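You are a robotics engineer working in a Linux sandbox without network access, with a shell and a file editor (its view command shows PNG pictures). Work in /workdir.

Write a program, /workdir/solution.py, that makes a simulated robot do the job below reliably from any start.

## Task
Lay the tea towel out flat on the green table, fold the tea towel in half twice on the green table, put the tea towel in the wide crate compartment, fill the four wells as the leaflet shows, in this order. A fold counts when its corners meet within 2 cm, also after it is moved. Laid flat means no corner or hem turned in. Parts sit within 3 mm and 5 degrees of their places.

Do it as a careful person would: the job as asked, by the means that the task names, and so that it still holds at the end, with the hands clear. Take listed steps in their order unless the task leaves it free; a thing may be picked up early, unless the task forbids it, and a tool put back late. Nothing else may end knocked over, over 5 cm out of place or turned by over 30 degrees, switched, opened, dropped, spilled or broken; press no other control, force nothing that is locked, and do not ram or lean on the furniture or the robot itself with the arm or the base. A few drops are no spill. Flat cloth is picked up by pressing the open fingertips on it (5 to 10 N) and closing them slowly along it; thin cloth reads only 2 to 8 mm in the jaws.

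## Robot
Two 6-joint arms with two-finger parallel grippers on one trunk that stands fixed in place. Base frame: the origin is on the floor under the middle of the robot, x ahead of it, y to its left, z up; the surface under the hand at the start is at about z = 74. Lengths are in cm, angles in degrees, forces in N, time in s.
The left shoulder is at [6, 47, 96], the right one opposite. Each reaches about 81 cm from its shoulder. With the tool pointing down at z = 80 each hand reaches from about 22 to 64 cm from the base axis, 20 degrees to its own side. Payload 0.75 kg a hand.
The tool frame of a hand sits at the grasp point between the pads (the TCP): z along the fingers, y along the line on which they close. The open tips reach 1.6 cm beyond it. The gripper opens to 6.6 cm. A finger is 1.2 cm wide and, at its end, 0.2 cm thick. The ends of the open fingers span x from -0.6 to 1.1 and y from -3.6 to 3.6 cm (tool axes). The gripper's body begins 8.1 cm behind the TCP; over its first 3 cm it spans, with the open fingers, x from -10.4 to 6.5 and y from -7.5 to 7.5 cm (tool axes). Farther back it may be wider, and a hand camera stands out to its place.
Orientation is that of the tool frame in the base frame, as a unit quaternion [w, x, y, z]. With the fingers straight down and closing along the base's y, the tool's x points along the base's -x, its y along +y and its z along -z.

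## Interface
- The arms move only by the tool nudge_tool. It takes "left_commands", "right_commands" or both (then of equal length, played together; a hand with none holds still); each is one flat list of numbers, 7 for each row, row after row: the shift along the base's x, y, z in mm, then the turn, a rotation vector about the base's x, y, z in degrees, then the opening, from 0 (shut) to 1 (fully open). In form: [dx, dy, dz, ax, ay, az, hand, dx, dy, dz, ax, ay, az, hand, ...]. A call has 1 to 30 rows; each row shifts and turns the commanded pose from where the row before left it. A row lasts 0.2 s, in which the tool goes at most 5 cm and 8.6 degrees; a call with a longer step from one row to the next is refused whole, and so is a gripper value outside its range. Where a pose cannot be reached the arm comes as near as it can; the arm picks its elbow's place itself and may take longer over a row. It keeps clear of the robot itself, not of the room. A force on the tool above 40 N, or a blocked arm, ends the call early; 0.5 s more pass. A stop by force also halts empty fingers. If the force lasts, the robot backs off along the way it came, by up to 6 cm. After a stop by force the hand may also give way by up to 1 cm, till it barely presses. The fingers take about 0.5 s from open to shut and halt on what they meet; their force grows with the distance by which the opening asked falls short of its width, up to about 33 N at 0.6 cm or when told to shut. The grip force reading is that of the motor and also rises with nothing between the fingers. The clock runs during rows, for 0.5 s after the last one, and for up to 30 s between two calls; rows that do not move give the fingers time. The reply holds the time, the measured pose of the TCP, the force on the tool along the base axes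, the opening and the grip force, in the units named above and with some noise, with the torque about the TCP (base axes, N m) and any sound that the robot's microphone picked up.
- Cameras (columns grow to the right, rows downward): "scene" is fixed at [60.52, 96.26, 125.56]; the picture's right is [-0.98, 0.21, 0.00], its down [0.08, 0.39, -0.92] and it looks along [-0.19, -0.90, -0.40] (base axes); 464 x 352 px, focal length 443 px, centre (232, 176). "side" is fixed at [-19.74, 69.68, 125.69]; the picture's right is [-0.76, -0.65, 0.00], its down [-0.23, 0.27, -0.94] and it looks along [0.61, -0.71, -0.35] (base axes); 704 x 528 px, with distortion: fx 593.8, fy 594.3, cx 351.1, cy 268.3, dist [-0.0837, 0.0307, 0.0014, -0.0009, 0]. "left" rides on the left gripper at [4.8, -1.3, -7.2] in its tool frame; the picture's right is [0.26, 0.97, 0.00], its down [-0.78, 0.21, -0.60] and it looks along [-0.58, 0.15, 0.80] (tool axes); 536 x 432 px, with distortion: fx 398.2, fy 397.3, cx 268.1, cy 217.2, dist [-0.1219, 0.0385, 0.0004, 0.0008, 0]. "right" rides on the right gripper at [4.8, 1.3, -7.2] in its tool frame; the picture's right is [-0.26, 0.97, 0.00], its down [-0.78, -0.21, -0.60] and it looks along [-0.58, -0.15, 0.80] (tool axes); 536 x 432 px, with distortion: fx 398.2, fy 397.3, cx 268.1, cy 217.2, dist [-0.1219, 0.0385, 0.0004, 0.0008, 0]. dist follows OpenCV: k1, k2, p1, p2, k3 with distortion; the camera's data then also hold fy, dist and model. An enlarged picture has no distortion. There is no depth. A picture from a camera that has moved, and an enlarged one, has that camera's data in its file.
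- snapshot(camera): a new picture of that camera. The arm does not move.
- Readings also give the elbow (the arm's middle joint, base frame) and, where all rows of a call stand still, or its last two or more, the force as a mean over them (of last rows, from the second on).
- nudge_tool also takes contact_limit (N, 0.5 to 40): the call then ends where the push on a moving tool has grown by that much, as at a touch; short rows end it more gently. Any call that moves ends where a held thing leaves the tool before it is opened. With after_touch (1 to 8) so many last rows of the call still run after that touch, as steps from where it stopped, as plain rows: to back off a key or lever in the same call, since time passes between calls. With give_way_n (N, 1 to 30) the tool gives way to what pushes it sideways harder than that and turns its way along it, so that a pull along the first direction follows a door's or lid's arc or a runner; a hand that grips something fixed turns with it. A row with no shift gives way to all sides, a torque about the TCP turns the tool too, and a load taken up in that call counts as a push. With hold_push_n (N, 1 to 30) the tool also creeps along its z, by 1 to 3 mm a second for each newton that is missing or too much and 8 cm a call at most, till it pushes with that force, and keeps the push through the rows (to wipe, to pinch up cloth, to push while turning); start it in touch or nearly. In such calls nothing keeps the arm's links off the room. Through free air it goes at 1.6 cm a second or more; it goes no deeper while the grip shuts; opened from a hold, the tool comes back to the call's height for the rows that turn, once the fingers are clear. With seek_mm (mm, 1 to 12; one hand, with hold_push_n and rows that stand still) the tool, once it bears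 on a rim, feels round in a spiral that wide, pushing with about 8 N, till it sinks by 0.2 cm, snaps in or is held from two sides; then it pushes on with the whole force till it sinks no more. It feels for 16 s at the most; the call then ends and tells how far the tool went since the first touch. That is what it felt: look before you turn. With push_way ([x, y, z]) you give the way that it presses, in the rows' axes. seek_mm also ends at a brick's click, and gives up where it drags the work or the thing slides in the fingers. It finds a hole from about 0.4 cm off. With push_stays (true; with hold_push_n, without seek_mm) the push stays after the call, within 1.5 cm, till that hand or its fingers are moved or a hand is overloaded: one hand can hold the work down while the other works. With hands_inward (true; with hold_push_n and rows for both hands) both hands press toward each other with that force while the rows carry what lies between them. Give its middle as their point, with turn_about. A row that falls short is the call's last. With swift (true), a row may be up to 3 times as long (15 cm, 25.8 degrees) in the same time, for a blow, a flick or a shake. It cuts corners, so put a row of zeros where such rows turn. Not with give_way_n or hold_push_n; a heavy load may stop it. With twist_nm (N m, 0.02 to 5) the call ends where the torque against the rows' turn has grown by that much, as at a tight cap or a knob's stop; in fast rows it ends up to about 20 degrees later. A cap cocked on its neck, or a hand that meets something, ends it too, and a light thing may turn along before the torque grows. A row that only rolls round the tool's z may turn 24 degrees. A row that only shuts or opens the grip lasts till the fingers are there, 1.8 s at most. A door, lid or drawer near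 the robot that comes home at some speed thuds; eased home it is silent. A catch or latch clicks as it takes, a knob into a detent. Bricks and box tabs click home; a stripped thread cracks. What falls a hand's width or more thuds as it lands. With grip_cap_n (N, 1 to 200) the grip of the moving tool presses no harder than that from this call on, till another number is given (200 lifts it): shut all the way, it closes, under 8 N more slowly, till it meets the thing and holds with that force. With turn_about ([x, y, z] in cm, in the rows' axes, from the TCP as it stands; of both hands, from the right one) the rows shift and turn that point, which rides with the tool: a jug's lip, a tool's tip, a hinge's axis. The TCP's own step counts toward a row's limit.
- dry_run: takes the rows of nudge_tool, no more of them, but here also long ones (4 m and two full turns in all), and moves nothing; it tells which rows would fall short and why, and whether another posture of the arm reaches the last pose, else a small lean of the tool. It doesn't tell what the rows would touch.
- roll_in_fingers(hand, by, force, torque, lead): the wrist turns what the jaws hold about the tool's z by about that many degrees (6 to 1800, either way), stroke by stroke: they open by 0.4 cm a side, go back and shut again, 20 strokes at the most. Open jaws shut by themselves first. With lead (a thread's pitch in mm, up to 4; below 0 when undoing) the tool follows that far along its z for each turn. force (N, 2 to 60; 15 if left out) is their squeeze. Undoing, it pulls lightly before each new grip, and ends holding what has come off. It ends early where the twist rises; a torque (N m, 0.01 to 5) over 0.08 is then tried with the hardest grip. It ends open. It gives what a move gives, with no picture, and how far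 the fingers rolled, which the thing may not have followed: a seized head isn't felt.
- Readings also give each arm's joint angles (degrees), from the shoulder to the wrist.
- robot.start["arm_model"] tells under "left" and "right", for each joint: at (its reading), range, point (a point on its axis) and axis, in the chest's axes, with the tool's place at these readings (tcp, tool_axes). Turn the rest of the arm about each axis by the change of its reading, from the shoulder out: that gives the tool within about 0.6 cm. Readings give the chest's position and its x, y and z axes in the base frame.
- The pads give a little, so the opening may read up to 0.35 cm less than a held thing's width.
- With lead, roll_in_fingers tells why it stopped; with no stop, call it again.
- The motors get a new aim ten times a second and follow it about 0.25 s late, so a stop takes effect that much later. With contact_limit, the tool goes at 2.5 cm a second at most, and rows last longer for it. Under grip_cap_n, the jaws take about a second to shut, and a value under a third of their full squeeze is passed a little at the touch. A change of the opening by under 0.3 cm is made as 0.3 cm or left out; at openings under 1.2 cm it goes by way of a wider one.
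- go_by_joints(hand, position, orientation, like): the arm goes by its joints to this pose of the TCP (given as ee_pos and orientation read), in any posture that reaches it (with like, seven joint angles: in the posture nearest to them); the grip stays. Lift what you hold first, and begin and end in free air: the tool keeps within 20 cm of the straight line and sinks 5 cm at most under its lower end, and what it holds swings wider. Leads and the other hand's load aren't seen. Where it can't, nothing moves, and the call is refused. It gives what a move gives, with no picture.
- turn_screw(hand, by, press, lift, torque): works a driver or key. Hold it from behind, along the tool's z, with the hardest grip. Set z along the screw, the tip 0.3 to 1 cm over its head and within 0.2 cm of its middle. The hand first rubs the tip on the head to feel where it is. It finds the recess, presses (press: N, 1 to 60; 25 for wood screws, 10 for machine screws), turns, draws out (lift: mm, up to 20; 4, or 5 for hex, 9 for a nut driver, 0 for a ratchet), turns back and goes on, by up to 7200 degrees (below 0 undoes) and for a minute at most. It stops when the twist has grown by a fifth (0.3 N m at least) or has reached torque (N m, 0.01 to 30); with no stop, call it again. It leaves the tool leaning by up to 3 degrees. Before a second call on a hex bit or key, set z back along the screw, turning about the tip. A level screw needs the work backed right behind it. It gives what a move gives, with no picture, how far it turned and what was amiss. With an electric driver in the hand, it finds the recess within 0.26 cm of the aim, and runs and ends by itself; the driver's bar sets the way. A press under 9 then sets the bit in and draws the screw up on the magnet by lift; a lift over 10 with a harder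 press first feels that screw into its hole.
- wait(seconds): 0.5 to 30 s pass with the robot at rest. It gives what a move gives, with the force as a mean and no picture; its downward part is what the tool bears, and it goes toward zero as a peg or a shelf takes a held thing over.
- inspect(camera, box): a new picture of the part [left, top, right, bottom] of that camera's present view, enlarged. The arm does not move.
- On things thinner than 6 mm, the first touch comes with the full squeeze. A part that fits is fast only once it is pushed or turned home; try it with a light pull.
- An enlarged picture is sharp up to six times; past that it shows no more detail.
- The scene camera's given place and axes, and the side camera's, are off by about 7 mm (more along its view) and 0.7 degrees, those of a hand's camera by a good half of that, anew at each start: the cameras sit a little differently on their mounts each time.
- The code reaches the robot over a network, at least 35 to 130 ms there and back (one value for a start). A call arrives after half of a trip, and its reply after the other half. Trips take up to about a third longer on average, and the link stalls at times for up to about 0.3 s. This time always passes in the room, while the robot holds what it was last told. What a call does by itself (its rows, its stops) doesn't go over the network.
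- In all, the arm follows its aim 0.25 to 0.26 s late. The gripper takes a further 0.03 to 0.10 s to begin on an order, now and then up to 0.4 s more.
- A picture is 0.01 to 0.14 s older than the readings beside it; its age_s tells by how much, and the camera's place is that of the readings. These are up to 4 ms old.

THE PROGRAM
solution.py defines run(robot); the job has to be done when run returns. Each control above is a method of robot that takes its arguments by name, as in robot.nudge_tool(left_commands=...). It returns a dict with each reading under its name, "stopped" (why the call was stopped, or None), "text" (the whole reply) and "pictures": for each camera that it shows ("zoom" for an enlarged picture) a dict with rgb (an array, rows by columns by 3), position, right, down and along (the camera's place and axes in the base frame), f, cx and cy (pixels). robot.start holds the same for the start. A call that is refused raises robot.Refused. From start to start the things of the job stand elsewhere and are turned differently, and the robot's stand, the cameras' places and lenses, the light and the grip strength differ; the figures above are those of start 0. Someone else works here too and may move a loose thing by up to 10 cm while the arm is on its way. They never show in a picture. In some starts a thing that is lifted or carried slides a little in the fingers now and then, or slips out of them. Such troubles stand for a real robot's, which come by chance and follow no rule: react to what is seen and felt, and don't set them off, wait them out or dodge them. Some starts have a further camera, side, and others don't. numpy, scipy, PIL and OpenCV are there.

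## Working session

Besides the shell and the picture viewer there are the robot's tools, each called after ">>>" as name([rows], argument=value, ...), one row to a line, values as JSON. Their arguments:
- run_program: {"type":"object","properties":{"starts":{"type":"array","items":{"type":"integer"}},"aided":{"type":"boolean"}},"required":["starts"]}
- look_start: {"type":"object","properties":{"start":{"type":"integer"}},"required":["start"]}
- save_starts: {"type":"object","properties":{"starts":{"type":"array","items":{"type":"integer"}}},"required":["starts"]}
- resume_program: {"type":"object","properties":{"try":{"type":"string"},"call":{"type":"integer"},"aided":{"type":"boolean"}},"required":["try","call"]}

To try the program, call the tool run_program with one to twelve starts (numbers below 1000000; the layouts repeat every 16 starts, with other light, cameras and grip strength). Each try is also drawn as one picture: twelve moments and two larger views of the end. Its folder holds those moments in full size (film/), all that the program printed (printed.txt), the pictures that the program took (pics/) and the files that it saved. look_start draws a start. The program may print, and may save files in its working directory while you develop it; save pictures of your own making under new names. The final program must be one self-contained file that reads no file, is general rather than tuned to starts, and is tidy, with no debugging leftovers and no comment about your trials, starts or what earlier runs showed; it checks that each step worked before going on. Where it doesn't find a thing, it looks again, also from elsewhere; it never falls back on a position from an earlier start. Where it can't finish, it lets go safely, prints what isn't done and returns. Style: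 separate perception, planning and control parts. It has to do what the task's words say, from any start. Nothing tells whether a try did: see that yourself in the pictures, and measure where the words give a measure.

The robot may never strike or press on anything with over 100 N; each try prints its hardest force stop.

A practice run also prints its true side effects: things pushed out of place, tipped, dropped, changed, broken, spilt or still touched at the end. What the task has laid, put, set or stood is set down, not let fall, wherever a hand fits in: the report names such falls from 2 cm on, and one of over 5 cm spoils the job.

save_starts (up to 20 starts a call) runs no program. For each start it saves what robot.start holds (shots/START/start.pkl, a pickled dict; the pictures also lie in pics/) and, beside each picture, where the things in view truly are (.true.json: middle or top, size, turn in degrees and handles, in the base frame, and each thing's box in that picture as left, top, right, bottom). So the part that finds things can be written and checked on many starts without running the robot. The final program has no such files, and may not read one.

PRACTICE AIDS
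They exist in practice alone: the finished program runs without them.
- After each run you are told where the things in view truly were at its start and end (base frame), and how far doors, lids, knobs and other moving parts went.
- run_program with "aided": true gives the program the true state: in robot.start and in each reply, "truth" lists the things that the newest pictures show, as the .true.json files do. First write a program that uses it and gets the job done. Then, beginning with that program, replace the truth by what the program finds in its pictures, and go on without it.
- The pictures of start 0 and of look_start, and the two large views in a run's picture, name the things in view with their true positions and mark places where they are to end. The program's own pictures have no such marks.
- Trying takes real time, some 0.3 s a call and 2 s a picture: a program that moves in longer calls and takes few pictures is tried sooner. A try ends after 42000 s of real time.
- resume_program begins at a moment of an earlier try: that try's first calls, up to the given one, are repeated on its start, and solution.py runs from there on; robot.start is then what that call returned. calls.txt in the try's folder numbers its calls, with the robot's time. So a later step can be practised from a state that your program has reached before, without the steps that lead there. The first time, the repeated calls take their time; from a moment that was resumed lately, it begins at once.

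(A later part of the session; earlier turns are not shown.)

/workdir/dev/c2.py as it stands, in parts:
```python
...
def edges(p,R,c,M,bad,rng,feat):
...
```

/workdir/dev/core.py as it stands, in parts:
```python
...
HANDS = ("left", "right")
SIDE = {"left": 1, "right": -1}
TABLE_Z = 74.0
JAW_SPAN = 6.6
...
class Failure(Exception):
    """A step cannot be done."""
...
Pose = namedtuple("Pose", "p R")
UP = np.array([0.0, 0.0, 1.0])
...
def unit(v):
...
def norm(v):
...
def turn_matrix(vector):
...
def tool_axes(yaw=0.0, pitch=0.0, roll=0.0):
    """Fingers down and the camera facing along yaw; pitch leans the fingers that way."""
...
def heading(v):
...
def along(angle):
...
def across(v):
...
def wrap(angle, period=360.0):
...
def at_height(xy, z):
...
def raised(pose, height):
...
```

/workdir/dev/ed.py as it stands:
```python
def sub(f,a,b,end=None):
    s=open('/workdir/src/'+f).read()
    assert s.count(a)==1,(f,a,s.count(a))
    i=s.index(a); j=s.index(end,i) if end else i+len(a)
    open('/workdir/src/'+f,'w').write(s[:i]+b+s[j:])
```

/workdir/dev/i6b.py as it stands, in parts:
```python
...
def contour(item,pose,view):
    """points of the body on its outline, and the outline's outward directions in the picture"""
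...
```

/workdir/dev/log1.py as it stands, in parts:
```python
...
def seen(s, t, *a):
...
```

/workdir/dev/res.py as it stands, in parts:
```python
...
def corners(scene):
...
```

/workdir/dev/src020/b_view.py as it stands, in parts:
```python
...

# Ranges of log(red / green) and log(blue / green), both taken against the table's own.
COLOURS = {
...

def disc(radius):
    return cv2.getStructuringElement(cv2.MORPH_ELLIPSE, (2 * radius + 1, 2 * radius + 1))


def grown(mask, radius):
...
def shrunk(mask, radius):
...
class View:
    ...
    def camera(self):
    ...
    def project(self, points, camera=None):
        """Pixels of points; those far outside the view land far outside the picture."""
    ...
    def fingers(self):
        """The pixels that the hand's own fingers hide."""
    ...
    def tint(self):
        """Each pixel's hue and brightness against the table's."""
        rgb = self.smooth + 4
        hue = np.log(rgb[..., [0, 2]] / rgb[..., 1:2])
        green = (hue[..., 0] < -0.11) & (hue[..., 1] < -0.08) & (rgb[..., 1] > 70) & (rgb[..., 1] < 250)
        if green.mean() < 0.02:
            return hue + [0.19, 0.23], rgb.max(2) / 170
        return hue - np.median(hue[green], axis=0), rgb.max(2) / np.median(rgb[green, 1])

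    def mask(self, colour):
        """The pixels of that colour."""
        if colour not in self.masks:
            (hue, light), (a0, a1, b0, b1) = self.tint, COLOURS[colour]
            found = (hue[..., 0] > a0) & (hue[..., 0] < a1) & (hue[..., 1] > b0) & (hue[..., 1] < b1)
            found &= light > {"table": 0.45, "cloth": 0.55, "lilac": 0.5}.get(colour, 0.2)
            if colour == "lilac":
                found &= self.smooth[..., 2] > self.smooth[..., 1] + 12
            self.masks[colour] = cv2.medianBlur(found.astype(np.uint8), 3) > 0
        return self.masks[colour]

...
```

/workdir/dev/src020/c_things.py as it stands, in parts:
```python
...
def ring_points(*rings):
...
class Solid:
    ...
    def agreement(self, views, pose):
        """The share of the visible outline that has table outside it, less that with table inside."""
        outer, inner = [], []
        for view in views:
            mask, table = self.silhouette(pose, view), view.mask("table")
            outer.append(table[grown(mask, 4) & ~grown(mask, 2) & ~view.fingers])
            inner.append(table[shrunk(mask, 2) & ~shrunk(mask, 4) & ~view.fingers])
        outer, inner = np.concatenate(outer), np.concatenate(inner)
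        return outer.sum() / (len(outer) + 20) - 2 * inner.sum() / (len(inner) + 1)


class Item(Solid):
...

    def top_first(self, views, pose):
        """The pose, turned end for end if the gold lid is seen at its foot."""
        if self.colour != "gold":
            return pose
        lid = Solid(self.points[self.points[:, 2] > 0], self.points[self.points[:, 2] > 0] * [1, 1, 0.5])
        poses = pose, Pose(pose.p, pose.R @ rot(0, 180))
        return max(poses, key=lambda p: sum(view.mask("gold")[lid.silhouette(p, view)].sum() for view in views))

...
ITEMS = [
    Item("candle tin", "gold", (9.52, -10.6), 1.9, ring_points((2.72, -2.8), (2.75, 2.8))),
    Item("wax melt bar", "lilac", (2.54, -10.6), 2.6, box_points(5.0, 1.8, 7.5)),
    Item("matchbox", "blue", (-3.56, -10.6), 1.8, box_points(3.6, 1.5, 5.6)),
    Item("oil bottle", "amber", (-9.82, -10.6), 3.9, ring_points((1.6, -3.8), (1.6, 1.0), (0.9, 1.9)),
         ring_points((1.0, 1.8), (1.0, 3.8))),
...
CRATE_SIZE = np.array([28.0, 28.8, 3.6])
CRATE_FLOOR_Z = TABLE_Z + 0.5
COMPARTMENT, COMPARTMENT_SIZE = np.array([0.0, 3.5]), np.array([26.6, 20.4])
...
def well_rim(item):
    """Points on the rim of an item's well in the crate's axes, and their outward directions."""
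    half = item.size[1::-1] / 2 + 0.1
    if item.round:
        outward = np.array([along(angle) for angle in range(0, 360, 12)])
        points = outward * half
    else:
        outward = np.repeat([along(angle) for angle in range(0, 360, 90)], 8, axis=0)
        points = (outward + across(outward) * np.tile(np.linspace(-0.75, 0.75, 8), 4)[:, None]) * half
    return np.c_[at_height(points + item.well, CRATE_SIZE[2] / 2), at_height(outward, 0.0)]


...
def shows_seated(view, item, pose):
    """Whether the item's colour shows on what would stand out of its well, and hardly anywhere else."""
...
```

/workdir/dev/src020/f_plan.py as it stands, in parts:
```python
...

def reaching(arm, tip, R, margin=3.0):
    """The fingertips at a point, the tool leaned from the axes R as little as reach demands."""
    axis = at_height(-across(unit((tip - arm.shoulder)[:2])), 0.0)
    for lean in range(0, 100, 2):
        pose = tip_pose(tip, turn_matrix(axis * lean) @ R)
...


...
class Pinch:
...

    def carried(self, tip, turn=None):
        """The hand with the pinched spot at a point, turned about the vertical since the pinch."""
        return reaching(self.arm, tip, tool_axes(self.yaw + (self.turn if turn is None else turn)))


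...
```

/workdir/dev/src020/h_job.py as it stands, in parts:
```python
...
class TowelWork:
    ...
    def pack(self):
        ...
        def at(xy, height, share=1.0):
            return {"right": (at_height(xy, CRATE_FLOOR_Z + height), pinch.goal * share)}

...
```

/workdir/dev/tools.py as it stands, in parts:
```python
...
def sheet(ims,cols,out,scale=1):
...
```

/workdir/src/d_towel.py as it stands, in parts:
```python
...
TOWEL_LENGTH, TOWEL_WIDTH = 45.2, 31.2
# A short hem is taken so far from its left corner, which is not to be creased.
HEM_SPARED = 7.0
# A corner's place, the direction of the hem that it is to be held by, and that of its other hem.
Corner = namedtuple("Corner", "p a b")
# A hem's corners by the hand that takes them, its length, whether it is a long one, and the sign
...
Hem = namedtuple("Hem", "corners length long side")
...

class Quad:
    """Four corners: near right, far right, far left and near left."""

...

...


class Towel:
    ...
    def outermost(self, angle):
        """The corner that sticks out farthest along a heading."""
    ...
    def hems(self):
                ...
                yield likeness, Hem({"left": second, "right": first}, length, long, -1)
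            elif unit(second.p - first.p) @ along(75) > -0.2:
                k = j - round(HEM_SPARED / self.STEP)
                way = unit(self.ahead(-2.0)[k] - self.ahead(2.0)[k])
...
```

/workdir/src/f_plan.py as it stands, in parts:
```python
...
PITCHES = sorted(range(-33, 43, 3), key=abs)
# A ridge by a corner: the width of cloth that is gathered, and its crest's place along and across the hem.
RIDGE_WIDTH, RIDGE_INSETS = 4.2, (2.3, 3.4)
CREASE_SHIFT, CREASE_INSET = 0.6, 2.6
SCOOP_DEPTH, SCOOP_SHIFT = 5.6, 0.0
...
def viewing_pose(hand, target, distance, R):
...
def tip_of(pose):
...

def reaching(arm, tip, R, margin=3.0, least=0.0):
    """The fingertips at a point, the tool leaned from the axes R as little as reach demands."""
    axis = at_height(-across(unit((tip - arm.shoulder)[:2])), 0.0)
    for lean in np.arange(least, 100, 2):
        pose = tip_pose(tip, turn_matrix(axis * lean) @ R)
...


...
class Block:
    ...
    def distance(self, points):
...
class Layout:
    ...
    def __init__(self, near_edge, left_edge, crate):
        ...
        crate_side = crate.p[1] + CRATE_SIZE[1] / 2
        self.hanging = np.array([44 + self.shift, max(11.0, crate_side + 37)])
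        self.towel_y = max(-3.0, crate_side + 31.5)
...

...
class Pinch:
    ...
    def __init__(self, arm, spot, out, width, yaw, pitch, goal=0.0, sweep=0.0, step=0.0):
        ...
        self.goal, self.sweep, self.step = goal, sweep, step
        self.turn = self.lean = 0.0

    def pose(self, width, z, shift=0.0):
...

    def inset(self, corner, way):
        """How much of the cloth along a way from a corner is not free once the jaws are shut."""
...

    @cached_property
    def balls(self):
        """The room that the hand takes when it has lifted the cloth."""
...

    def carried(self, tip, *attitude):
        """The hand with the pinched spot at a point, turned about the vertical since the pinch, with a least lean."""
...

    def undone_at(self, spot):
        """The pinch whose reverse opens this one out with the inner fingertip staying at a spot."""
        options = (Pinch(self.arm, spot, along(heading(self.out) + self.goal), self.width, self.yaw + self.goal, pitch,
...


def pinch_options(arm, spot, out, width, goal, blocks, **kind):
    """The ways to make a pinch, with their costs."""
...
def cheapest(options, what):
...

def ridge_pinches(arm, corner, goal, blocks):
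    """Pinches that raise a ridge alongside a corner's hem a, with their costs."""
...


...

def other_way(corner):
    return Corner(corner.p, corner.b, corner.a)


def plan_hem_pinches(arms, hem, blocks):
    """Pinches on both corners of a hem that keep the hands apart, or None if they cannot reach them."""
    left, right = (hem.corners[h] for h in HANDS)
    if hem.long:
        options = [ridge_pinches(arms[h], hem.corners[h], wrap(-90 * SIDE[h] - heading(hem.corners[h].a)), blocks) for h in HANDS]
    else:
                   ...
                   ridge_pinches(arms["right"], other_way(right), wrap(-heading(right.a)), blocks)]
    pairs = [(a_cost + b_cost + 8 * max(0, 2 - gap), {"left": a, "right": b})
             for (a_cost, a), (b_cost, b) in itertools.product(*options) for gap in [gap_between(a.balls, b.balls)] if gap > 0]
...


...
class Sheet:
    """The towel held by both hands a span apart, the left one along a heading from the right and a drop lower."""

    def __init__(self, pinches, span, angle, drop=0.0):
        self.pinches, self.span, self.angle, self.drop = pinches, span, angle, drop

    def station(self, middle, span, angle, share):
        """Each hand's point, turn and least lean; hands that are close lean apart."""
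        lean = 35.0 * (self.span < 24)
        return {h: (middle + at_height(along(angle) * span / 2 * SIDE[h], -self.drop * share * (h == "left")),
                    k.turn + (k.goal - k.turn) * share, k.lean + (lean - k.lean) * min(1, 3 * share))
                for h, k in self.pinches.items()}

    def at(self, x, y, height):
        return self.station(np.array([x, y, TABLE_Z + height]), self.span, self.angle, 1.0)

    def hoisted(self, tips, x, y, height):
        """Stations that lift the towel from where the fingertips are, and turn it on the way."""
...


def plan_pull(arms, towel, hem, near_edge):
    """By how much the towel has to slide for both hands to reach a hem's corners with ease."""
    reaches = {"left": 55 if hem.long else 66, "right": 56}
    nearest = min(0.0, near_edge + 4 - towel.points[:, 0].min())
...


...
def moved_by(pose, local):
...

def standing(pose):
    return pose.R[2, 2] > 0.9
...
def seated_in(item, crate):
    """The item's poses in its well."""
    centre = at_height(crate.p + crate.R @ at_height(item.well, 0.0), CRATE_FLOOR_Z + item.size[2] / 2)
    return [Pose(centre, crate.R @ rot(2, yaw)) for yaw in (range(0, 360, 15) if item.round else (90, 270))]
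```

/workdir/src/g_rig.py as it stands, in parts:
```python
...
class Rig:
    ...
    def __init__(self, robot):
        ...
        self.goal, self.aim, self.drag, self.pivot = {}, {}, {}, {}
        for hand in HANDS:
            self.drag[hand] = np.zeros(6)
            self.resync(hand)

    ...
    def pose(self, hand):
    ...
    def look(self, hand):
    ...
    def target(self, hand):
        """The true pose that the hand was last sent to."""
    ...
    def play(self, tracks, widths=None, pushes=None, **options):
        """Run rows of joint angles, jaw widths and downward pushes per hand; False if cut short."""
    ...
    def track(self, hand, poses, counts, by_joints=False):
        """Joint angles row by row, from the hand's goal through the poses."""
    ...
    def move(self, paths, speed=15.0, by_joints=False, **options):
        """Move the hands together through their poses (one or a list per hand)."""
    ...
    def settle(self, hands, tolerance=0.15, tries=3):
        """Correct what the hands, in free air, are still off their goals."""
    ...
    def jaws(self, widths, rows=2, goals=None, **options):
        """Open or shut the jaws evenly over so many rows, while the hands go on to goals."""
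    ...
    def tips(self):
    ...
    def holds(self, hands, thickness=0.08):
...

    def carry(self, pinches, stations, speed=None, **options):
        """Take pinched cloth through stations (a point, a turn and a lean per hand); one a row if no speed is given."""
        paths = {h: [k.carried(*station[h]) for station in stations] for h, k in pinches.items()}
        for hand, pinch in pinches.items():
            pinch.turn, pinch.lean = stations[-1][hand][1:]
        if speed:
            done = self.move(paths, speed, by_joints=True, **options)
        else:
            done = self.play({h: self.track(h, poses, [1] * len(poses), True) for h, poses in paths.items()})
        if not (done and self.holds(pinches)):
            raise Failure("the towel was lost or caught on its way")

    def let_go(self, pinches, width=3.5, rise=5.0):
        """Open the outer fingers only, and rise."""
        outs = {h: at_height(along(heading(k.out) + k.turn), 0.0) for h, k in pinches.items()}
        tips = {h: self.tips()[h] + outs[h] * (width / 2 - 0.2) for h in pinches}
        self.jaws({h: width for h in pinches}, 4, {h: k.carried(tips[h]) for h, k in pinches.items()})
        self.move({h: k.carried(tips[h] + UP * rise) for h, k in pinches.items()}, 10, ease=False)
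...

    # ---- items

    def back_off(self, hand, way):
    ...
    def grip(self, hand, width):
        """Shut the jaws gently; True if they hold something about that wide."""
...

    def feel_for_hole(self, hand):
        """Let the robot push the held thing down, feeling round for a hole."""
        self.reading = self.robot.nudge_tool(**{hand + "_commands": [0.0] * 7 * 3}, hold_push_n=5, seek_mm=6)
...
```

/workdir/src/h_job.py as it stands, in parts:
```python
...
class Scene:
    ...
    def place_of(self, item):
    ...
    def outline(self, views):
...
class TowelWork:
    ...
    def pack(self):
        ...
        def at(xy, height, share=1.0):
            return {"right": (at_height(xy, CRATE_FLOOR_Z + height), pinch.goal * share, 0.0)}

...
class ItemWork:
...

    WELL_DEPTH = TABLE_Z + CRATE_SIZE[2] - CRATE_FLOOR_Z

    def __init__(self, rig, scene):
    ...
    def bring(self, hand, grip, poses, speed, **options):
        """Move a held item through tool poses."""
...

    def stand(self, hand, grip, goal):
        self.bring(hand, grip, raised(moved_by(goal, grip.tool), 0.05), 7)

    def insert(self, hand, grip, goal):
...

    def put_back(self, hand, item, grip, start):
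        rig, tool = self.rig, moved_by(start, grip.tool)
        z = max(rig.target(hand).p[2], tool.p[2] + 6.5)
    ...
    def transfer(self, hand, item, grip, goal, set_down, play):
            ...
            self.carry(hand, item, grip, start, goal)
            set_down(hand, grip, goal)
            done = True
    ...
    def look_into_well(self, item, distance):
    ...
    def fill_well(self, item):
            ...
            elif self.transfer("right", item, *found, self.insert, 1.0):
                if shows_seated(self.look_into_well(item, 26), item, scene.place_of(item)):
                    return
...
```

```bash
cd /workdir/dev; mkdir -p src024; cp ../src/*.py src024/; cat > ch1.py <<'E'
from ed import sub
# ---- colours
sub('b_view.py','# Ranges of log(red / green)','''# Ranges of log(red / green), log(blue / green) and brightness, all taken against the table's own.
COLOURS = {
    "table": (-0.15, 0.085, -0.11, 0.11, 0.45, 9), "cloth": (0.085, 2.0, -0.03, 0.6, 0.55, 9),
    "red": (0.48, 2.0, 0.08, 0.6, 0.2, 9), "wood": (0.2, 0.7, -0.5, -0.03, 0.2, 9),
    "gold": (0.15, 0.62, -2.0, -0.44, 0.2, 9), "lilac": (0.17, 0.42, 0.31, 0.7, 0.5, 9),
    "blue": (-0.8, 0.0, 0.3, 1.2, 0.2, 9), "amber": (0.36, 1.5, -0.6, -0.08, 0.12, 0.72),
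}
''',end='\n\ndef disc')
sub('b_view.py','''            (hue, light), (a0, a1, b0, b1) = self.tint, COLOURS[colour]
''','''            low, high = np.reshape(COLOURS[colour], (3, 2)).T
            found = ((self.tint > low) & (self.tint < high)).all(2)
''',end='            if colour == "lilac"')
sub('b_view.py','''            return hue + [0.19, 0.23], rgb.max(2) / 170
        return hue - np.median(hue[green], axis=0), rgb.max(2) / np.median(rgb[green, 1])''','''            return np.dstack([hue + [0.19, 0.23], rgb.max(2) / 170])
        return np.dstack([hue - np.median(hue[green], axis=0), rgb.max(2) / np.median(rgb[green, 1])])''')
sub('c_things.py','''            outer.append(table[grown(mask, 4) & ~grown(mask, 2) & ~view.fingers])
            inner.append(table[shrunk(mask, 2) & ~shrunk(mask, 4) & ~view.fingers])''','''            play = max(2, round(0.2 * view.focal[0] / norm(pose.p - view.camera.p)))
            outer.append(table[grown(mask, play + 2) & ~grown(mask, play) & ~view.fingers])
            inner.append(table[shrunk(mask, play) & ~shrunk(mask, play + 2) & ~view.fingers])''')
sub('c_things.py','''    def top_first(self''','''    def contour(self, view, pose):
        """Points of the body that lie on its outline, and the outline's outward directions in the picture."""
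        rows = []
        for part in self.parts:
            uv = view.project(pose.p + part @ pose.R.T)
            ring = cv2.convexHull(uv.astype(np.float32), returnPoints=False)[:, 0]
            for i, j in zip(ring, np.roll(ring, -1)):
                count = int(norm(uv[j] - uv[i]) / 5) + 1
                rows += [[*(part[i] + (part[j] - part[i]) * (k + 0.5) / count), *-across(unit(uv[j] - uv[i]))] for k in range(count)]
        return np.hsplit(np.array(rows), [3])

    def fit_held(self, view, pose, tool):
        """The pose in the fingers of the camera's own hand that puts the outline on the picture's edges."""
        (points, normals), pivot = self.contour(view, pose), tip_of(tool)
        colours = np.dstack([view.tint[..., :2], np.log(view.tint[..., 2] + 0.05) / 2]).astype(np.float32)

        def moved(x):
            turn = turn_matrix(tool.R[:, 1] * x[3])
            return Pose(pivot + turn @ (pose.p - pivot) + tool.R @ x[:3], turn @ pose.R)

        best, spread = np.zeros(4), np.array([0.6, 0.2, 0.7, 7.0])
        steps = np.array(list(itertools.product(*(np.linspace(-1, 1, count) for count in (7, 3, 5, 5)))))
        for share, gap in ((1, 4), (0.45, 2.5), (0.2, 1.5), (0.1, 1)):
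            options = best + steps * spread * share
            uv = view.project(np.array([p + points @ R.T for p, R in map(moved, options)]))
            outer, inner = (cv2.remap(colours, (uv + normals * way).astype(np.float32), None, cv2.INTER_LINEAR,
                                      borderMode=cv2.BORDER_REPLICATE) for way in (gap, -gap))
            best = options[np.argmax(np.tanh(norm(outer - inner) / 0.3).mean(1) - 0.02 * norm(options / spread) ** 2)]
        return moved(best)

    def top_first(self''')
sub('c_things.py','(9.52, -10.6), 1.9, ring_points((2.72, -2.8)','(9.6, -10.55), 1.9, ring_points((2.69, -2.8)')
sub('c_things.py','(2.54, -10.6)','(2.55, -10.55)'); sub('c_things.py','(-3.56, -10.6)','(-3.5, -10.55)'); sub('c_things.py','(-9.82, -10.6)','(-9.75, -10.55)')
sub('c_things.py','CRATE_FLOOR_Z = TABLE_Z + 0.5','CRATE_FLOOR_Z, WELL_DEPTH, CHAMFER = TABLE_Z + 0.5, 2.25, 0.15')
sub('c_things.py','''on the rim of an item's well in the crate's axes, and their outward directions."""
    half = item.size[1::-1] / 2 + 0.1''','''on the inner rim of an item's well in the crate's axes, and their outward directions."""
    half = item.size[1::-1] / 2 + 0.04''')
sub('c_things.py','item.well, CRATE_SIZE[2] / 2)','item.well, CRATE_SIZE[2] / 2 - CHAMFER)')
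sub('f_plan.py','''    centre = at_height(crate.p + crate.R @ at_height(item.well, 0.0), CRATE_FLOOR_Z + item.size[2] / 2)''',
'''    centre = crate.p + crate.R @ at_height(item.well, (CRATE_SIZE[2] + item.size[2]) / 2 - WELL_DEPTH)''')
sub('f_plan.py','''def standing(pose):''','''def relative(pose, frame):
    return Pose((pose.p - frame.p) @ frame.R, frame.R.T @ pose.R)


def standing(pose):''')
sub('g_rig.py','''
    def feel_for_hole''','''
@@''');  s=open('../src/g_rig.py').read(); open('../src/g_rig.py','w').write(s[:s.index('\n@@')])
sub('h_job.py','''    WELL_DEPTH = TABLE_Z + CRATE_SIZE[2] - CRATE_FLOOR_Z
''','''    # Where an item is set, try by try, beside the place at which its well is seen.
    SEARCH = [(0, 0), (0, 0), (0.3, 0), (-0.3, 0), (0, 0.35), (0, -0.35)]
''')
sub('h_job.py','''    def stand(self, hand, grip, goal):
        self.bring(hand, grip, raised(moved_by(goal, grip.tool), 0.05), 7)
''','''    def tool_for(self, hand, item, grip, goal):
        """The hand's pose that puts the held item at a goal, after a look at how it sits in the fingers."""
        view, tool = self.rig.look(hand), self.rig.pose(hand)
        axes = tool.R @ grip.tool.R.T
        return moved_by(goal, relative(tool, item.fit_held(view, Pose(tool.p - axes @ grip.tool.p, axes), tool)))

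    def stand(self, hand, item, grip, goal):
        self.bring(hand, grip, raised(moved_by(goal, grip.tool), 0.05), 7)

    def insert(self, hand, item, grip, goal):
        """Lower the held item into its well; where it lands on the rim, lift it and aim anew."""
        rig = self.rig

        def sinks(height):
            self.bring(hand, grip, raised(tool, height), 4)
            return rig.pose(hand).p[2] - tool.p[2] - height

        for shift in self.SEARCH:
            tool = self.tool_for(hand, item, grip, Pose(goal.p + at_height(shift, 0.0), goal.R))
            self.bring(hand, grip, raised(tool, WELL_DEPTH + 0.7), 6)
            rig.settle([hand], 0.07, 3)
            if sinks(WELL_DEPTH - 1.0) < 0.4 and sinks(0.0) < 0.8:
                return
            self.bring(hand, grip, raised(tool, WELL_DEPTH + 2), 6)
        raise Failure("an item does not go into its well")
''',end='\n    def put_back')
sub('h_job.py','set_down(hand, grip, goal)','set_down(hand, item, grip, goal)')
sub('h_job.py','if shows_seated(self.look_into_well(item, 26), item, scene.place_of(item)):','if any(shows_seated(self.look_into_well(item, far), item, scene.place_of(item)) for far in (26, 33)):')

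# ---- towel
sub('d_towel.py','''# A short hem is taken so far from its left corner, which is not to be creased.
HEM_SPARED = 7.0
# A corner's place, the direction of the hem that it is to be held by, and that of its other hem.
''','''# A corner's place and the directions of its two hems; where they are told apart, a is the long one.
''')
sub('d_towel.py','''            elif unit(second.p - first.p) @ along(75) > -0.2:
''','''            elif unit(second.p - first.p)[1] > 0.15:
                yield likeness, Hem({"left": other_way(second), "right": other_way(first)}, length, long, 1)
@@''');  s=open('../src/d_towel.py').read(); open('../src/d_towel.py','w').write(s[:s.index('@@')])
sub('d_towel.py','class Quad:','''def other_way(corner):
    return Corner(corner.p, corner.b, corner.a)


class Quad:''')
sub('f_plan.py','''# A ridge by a corner: the width of cloth that is gathered, and its crest's place along and across the hem.
RIDGE_WIDTH, RIDGE_INSETS = 4.2, (2.3, 3.4)
''','''# The width of cloth that is gathered into a ridge by a corner; its crest's place along the long and
# the short hem, by the ridge's angle to the long hem.
RIDGE_WIDTH, RIDGE_CRESTS = 4.2, {0: (2.3, 3.4), 45: (3.15, 3.15), 90: (3.4, 2.3)}
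SLANTS = {"first": 45, "later": 0}
''')
sub('f_plan.py','        self.turn = self.lean = 0.0\n','        self.turn, self.insets = 0.0, None\n')
sub('f_plan.py','    def inset(self, corner, way):','',end='    @cached_property\n    def balls')
sub('f_plan.py','    def carried(self, tip, *attitude):','''    def carried(self, tip, turn=None):
        """The hand with the pinched spot at a point, turned about the vertical since the pinch."""
        return reaching(self.arm, tip, tool_axes(self.yaw + (self.turn if turn is None else turn)))
''',end='\n    def undone_at')
sub('f_plan.py','def reaching(arm, tip, R, margin=3.0, least=0.0):','def reaching(arm, tip, R, margin=3.0):')
sub('f_plan.py','np.arange(least, 100, 2)','range(0, 100, 2)')
sub('f_plan.py','def ridge_pinches(arm, corner, goal, blocks):','''def ridge_pinches(arm, corner, slant, turn, bearing, blocks):
    """Pinches that raise a ridge by a corner, with their costs; about that turn later, its long hem runs along a bearing."""
    hems = np.array([corner.a, corner.b])
    crest, goal = corner.p + RIDGE_CRESTS[slant] @ hems, turn + wrap(bearing - heading(corner.a) - turn)
    for swing in (0, -12, 12, -24, 24):
        out = along(heading(-along(90 - slant) @ hems) + swing)
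        for cost, pinch in pinch_options(arm, crest - out * RIDGE_WIDTH / 2, out, RIDGE_WIDTH, goal, blocks):
            pinch.insets = hems @ (pinch.spot - corner.p)
            yield cost + abs(swing), pinch


def plan_hem_pinches(arms, hem, blocks):
    """Pinches on both corners of a hem that keep the hands apart, or None if they cannot reach them."""
    turn = (90 if hem.long else 180) - heading(hem.corners["left"].p - hem.corners["right"].p)
    kinds = {h: (SLANTS["later"], turn, -90 * SIDE[h]) for h in HANDS} if hem.long else {"left": (SLANTS["first"], turn, -90), "right": (90, turn, -90)}
    options = [ridge_pinches(arms[h], hem.corners[h], *kinds[h], blocks) for h in HANDS]
''',end='    pairs = [(a_cost')
sub('f_plan.py','    """The towel held by both hands a span apart','''    """The towel held by both hands a span apart, the left one along a heading from the right and a drop lower."""

    def __init__(self, pinches, span, angle, drop=0.0):
        self.pinches, self.span, self.angle, self.drop = pinches, span, angle, drop

    def station(self, middle, span, angle, share):
        """Each hand's point and turn."""
        return {h: (middle + at_height(along(angle) * span / 2 * SIDE[h], -self.drop * share * (h == "left")),
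                    k.turn + (k.goal - k.turn) * share) for h, k in self.pinches.items()}
''',end='\n    def at(self, x, y, height)')
sub('f_plan.py','reaches = {"left": 55 if hem.long else 66, "right": 56}','reaches = {"left": 55 if hem.long else 61, "right": 56}')
sub('f_plan.py','max(11.0, crate_side + 37)])','max(-15.0, crate_side + 8.5)])')
sub('g_rig.py','    def carry(self, pinches','''    def carry(self, pinches, stations, speed=None, **options):
        """Take pinched cloth through stations (a point and a turn per hand); one a row if no speed is given."""
        paths = {h: [k.carried(*station[h]) for station in stations] for h, k in pinches.items()}
        for hand, pinch in pinches.items():
            pinch.turn = stations[-1][hand][1]
        for _ in range(3):
            if speed:
                done = self.move(paths, speed, by_joints=True, **options)
            else:
                done = self.play({h: self.track(h, poses, [1] * len(poses), True) for h, poses in paths.items()})
            if "force" in (self.reading["stopped"] or "") or not self.holds(pinches):
                raise Failure("the towel was lost or caught on its way")
            if done:
                return
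            passed = np.argmin(sum(norm([pose.p for pose in poses] - self.target(h).p) for h, poses in paths.items()))
            paths = {h: poses[min(passed + 1, len(poses) - 1):] for h, poses in paths.items()}
''',end='\n    def let_go')
sub('g_rig.py','''        for hand in HANDS:
            if self.width[hand] < 0.1:
                tip''','''        tips = {h: tip for h, tip in self.tips().items() if self.width[h] < 0.1}
        if tips:
            clear = min(block.distance(at_height(tip, TABLE_Z + 3)) for block in self.blocks for tip in tips.values()) > 8
            drop = max(0, min(tip[2] for tip in tips.values()) - TABLE_Z - (5 if clear else 12))
            self.move({h: reaching(self.arms[h], tip - UP * drop, self.target(h).R, -2) for h, tip in tips.items()},
                      12, by_joints=True)
            self.jaws({h: JAW_SPAN for h in tips})
''',end='\n    # ---- items')
sub('h_job.py','''        if hem.long:
            return Sheet(''','''        if not hem.long:
            left, right = (pinches[h].insets for h in HANDS)
            self.trail(Sheet(pinches, min(hem.length + 1, TOWEL_WIDTH) - 0.5 - left[1] - right[1], 180, left[0] - right[0]))
            pinches["right"] = self.take_trailing_corner()
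        length = min(hem.length + 1, TOWEL_LENGTH + 0.3) if hem.long else TOWEL_LENGTH
        return Sheet(pinches, length - sum(k.insets[0] for k in pinches.values()), 90), hem.side

    def trail(self, sheet):
        """Hang the towel by a short hem and trail the other onto the table; the left hand keeps its corner."""
        rig, (x, y), (left, right) = self.rig, self.scene.layout.hanging, (sheet.pinches[h] for h in HANDS)
        top = TOWEL_LENGTH - right.insets[0] + 3
        rig.carry(sheet.pinches, sheet.hoisted(rig.tips(), x, y, top), 18, calm=True)
        rig.carry(sheet.pinches, [sheet.at(x, y + 7, top - 5.5), sheet.at(x, 6, top - 6.5 + y)], 14, calm=True)
        rig.jaws({"right": JAW_SPAN})
        rig.move({"left": [left.carried(np.array([x - 12, max(10, y + 22), 96])), left.carried(np.array([x - 12, y + 28, 93]))],
                  "right": [right.carried(np.array([x + 11, -6, 106])), self.trailing_view(34)]}, 20, by_joints=True)

    def trailing_view(self, distance):
        return viewing_pose("right", at_height(self.scene.layout.hanging + [-8, 3], TABLE_Z), distance, tool_axes(45))

    def take_trailing_corner(self):
        corner = other_way(self.scene.outline([self.rig.look("right")]).outermost(-135))
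        pinch = cheapest(ridge_pinches(self.arms["right"], corner, SLANTS["first"], 0, 90, self.rig.blocks),
                         "pinch the towel's corner")
        self.rig.pinch({"right": pinch})
        return pinch

    def lay_out(self, sheet, side):
        """Hang the towel by a long hem, cast its free hem onto the table on that side and lay the rest from there."""
        rig, layout = self.rig, self.scene.layout
        more = 5.5 - np.mean([k.insets[1] for k in sheet.pinches.values()])

        def at(beyond, height):
            return sheet.at(43.3 + layout.shift + side * beyond, layout.towel_y, height)

        rig.carry(sheet.pinches, sheet.hoisted(rig.tips(), 43.3 + layout.shift + side * 10.2, layout.towel_y, 29.7 + more)
                  + [at(21.2, 28.5 + more)], 16, calm=True)
        rig.carry(sheet.pinches, [at(beyond, height + more) for beyond, height in self.CAST])
        rig.carry(sheet.pinches, [at(-9.8 - more, 3.0)], 12)
        ridges = {h: k.undone_at(at(-9.5 - more, 0)[h][0][:2]) for h, k in sheet.pinches.items()}
''',end='        draws = ')
sub('h_job.py','pinch.goal * share, 0.0)}','pinch.goal * share)}')
E
python ch1.py && ./build.sh && python -c "import core" ; cat wall.sh; sed -n 1,200p world.py | grep -n "class \|def " | head -30; cat wlog.py
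```

```text
#!/bin/bash
export OMP_NUM_THREADS=1 OPENBLAS_NUM_THREADS=1; cd /workdir/dev
python3 world.py 0 1 2 3 4 5 6 7 "$@" > /tmp/a.txt 2>&1 &  python3 world.py 8 9 10 11 12 13 14 15 "$@" > /tmp/b.txt 2>&1; wait; cat /tmp/a.txt /tmp/b.txt | sed 's/Not done.*//' | cut -c1-260
9:def rect(L,W):
12:class World:
14:    def __init__(s,n,seed=0):
24:    def near(s,k,v):
27:    def q(s,h): return np.array(s.r[h+'_joint angles'])[S.Arm.JOINTS]
28:    def tool(s,h): return s.g.arms[h].forward(s.q(h))
29:    def nudge_tool(s,**kw):
68:    def snapshot(s,camera):
77:        def paint(pts,col):
91:def hook(cls,name,before=None,after=None):
93:    def g(self,*a,**k):
101:def stage(n): return lambda self,*a:(setattr(W,'stage',n if isinstance(n,str) else n(*a)),W.times.append((W.stage,round(W.t))))
102:def lie(xy,a,L,Wd): W.cloth=[np.array(xy)+W.rng.normal(0,.5,2),a+W.rng.normal(0,2),rect(L,Wd)]
103:def skid(self,r,hand,poses,*a):
112:def let_go(self,r,pinches,*a):
117:def overhang(self,r,strip,length,edge):
121:def fail(self,*a): Exception.__init__(self,*a); 'lost or caught' in a[0] or print('  Failure t=%.0f'%W.t,*a,[f.name for f in traceback.extract_stack()[-7:-1] if f.name!='g'])
import os,sys; from world import *
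import world
os.makedirs('/tmp/start99',exist_ok=True); os.chdir('/tmp/start99')
W=world.W=World(3); W.times=[]; f=W.snapshot; W.snapshot=lambda camera: f(camera) if camera in S.HANDS else dict(pictures={},truth=list(truth(3).values()))
S.Failure.__init__=S.fail; S.run(W); print(W.t); os.system('tail -5 dev.txt | cut -c1-200; wc -l dev.txt')
```

```bash
cd /workdir; wc -l src/*.py dev/*.py | tail -80; ls runs | tail -15
```

```text
     5 dev/e13.py
     7 dev/e14.py
     8 dev/e15.py
    11 dev/e16.py
    10 dev/e17.py
    25 dev/e2.py
    34 dev/e3.py
    98 dev/e4.py
    22 dev/e5.py
     6 dev/e6.py
    33 dev/e7.py
    48 dev/e8.py
    83 dev/e9.py
     5 dev/ed.py
    29 dev/f_plan_old.py
    22 dev/fake.py
   139 dev/g_rig_old.py
    16 dev/gaps.py
    25 dev/h1.py
    10 dev/i1.py
    19 dev/i2.py
    13 dev/i3.py
    16 dev/i4.py
     7 dev/i5.py
    47 dev/i6.py
    56 dev/i6b.py
    15 dev/i7.py
    35 dev/k1.py
     1 dev/last.py
    94 dev/lib0.py
    78 dev/log1.py
    15 dev/m1.py
     7 dev/m10.py
    12 dev/m2.py
    16 dev/m3.py
     9 dev/m4.py
    13 dev/m5.py
    15 dev/m6.py
    14 dev/m7.py
    14 dev/m8.py
    23 dev/m9.py
    10 dev/mkcal.py
    14 dev/mkheap.py
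     2 dev/model.py
    13 dev/n1.py
    13 dev/n2.py
    12 dev/n3.py
    22 dev/ov.py
    20 dev/p1.py
    11 dev/p2.py
    16 dev/p3.py
    24 dev/p4.py
    23 dev/p5.py
    23 dev/p6.py
    14 dev/p7.py
    26 dev/res.py
     8 dev/sh.py
     8 dev/show.py
    17 dev/slips.py
     9 dev/st.py
    13 dev/t0.py
    11 dev/t1.py
     5 dev/t10.py
    26 dev/t2.py
    27 dev/t3.py
    25 dev/t4.py
     5 dev/t5.py
    13 dev/t6.py
     7 dev/t7.py
    26 dev/t8.py
    10 dev/t9.py
    18 dev/tags.py
    52 dev/tools.py
     3 dev/v20.py
    11 dev/v24.py
     5 dev/wlog.py
   138 dev/world.py
    32 dev/x1.py
    20 dev/x2.py
  7525 total
021_start97
022_start100
023_start100
024_start112
024_start113
024_start114
024_start115
024_start116
024_start118
024_start120
024_start121
024_start122
024_start124
024_start125
024_start126
```

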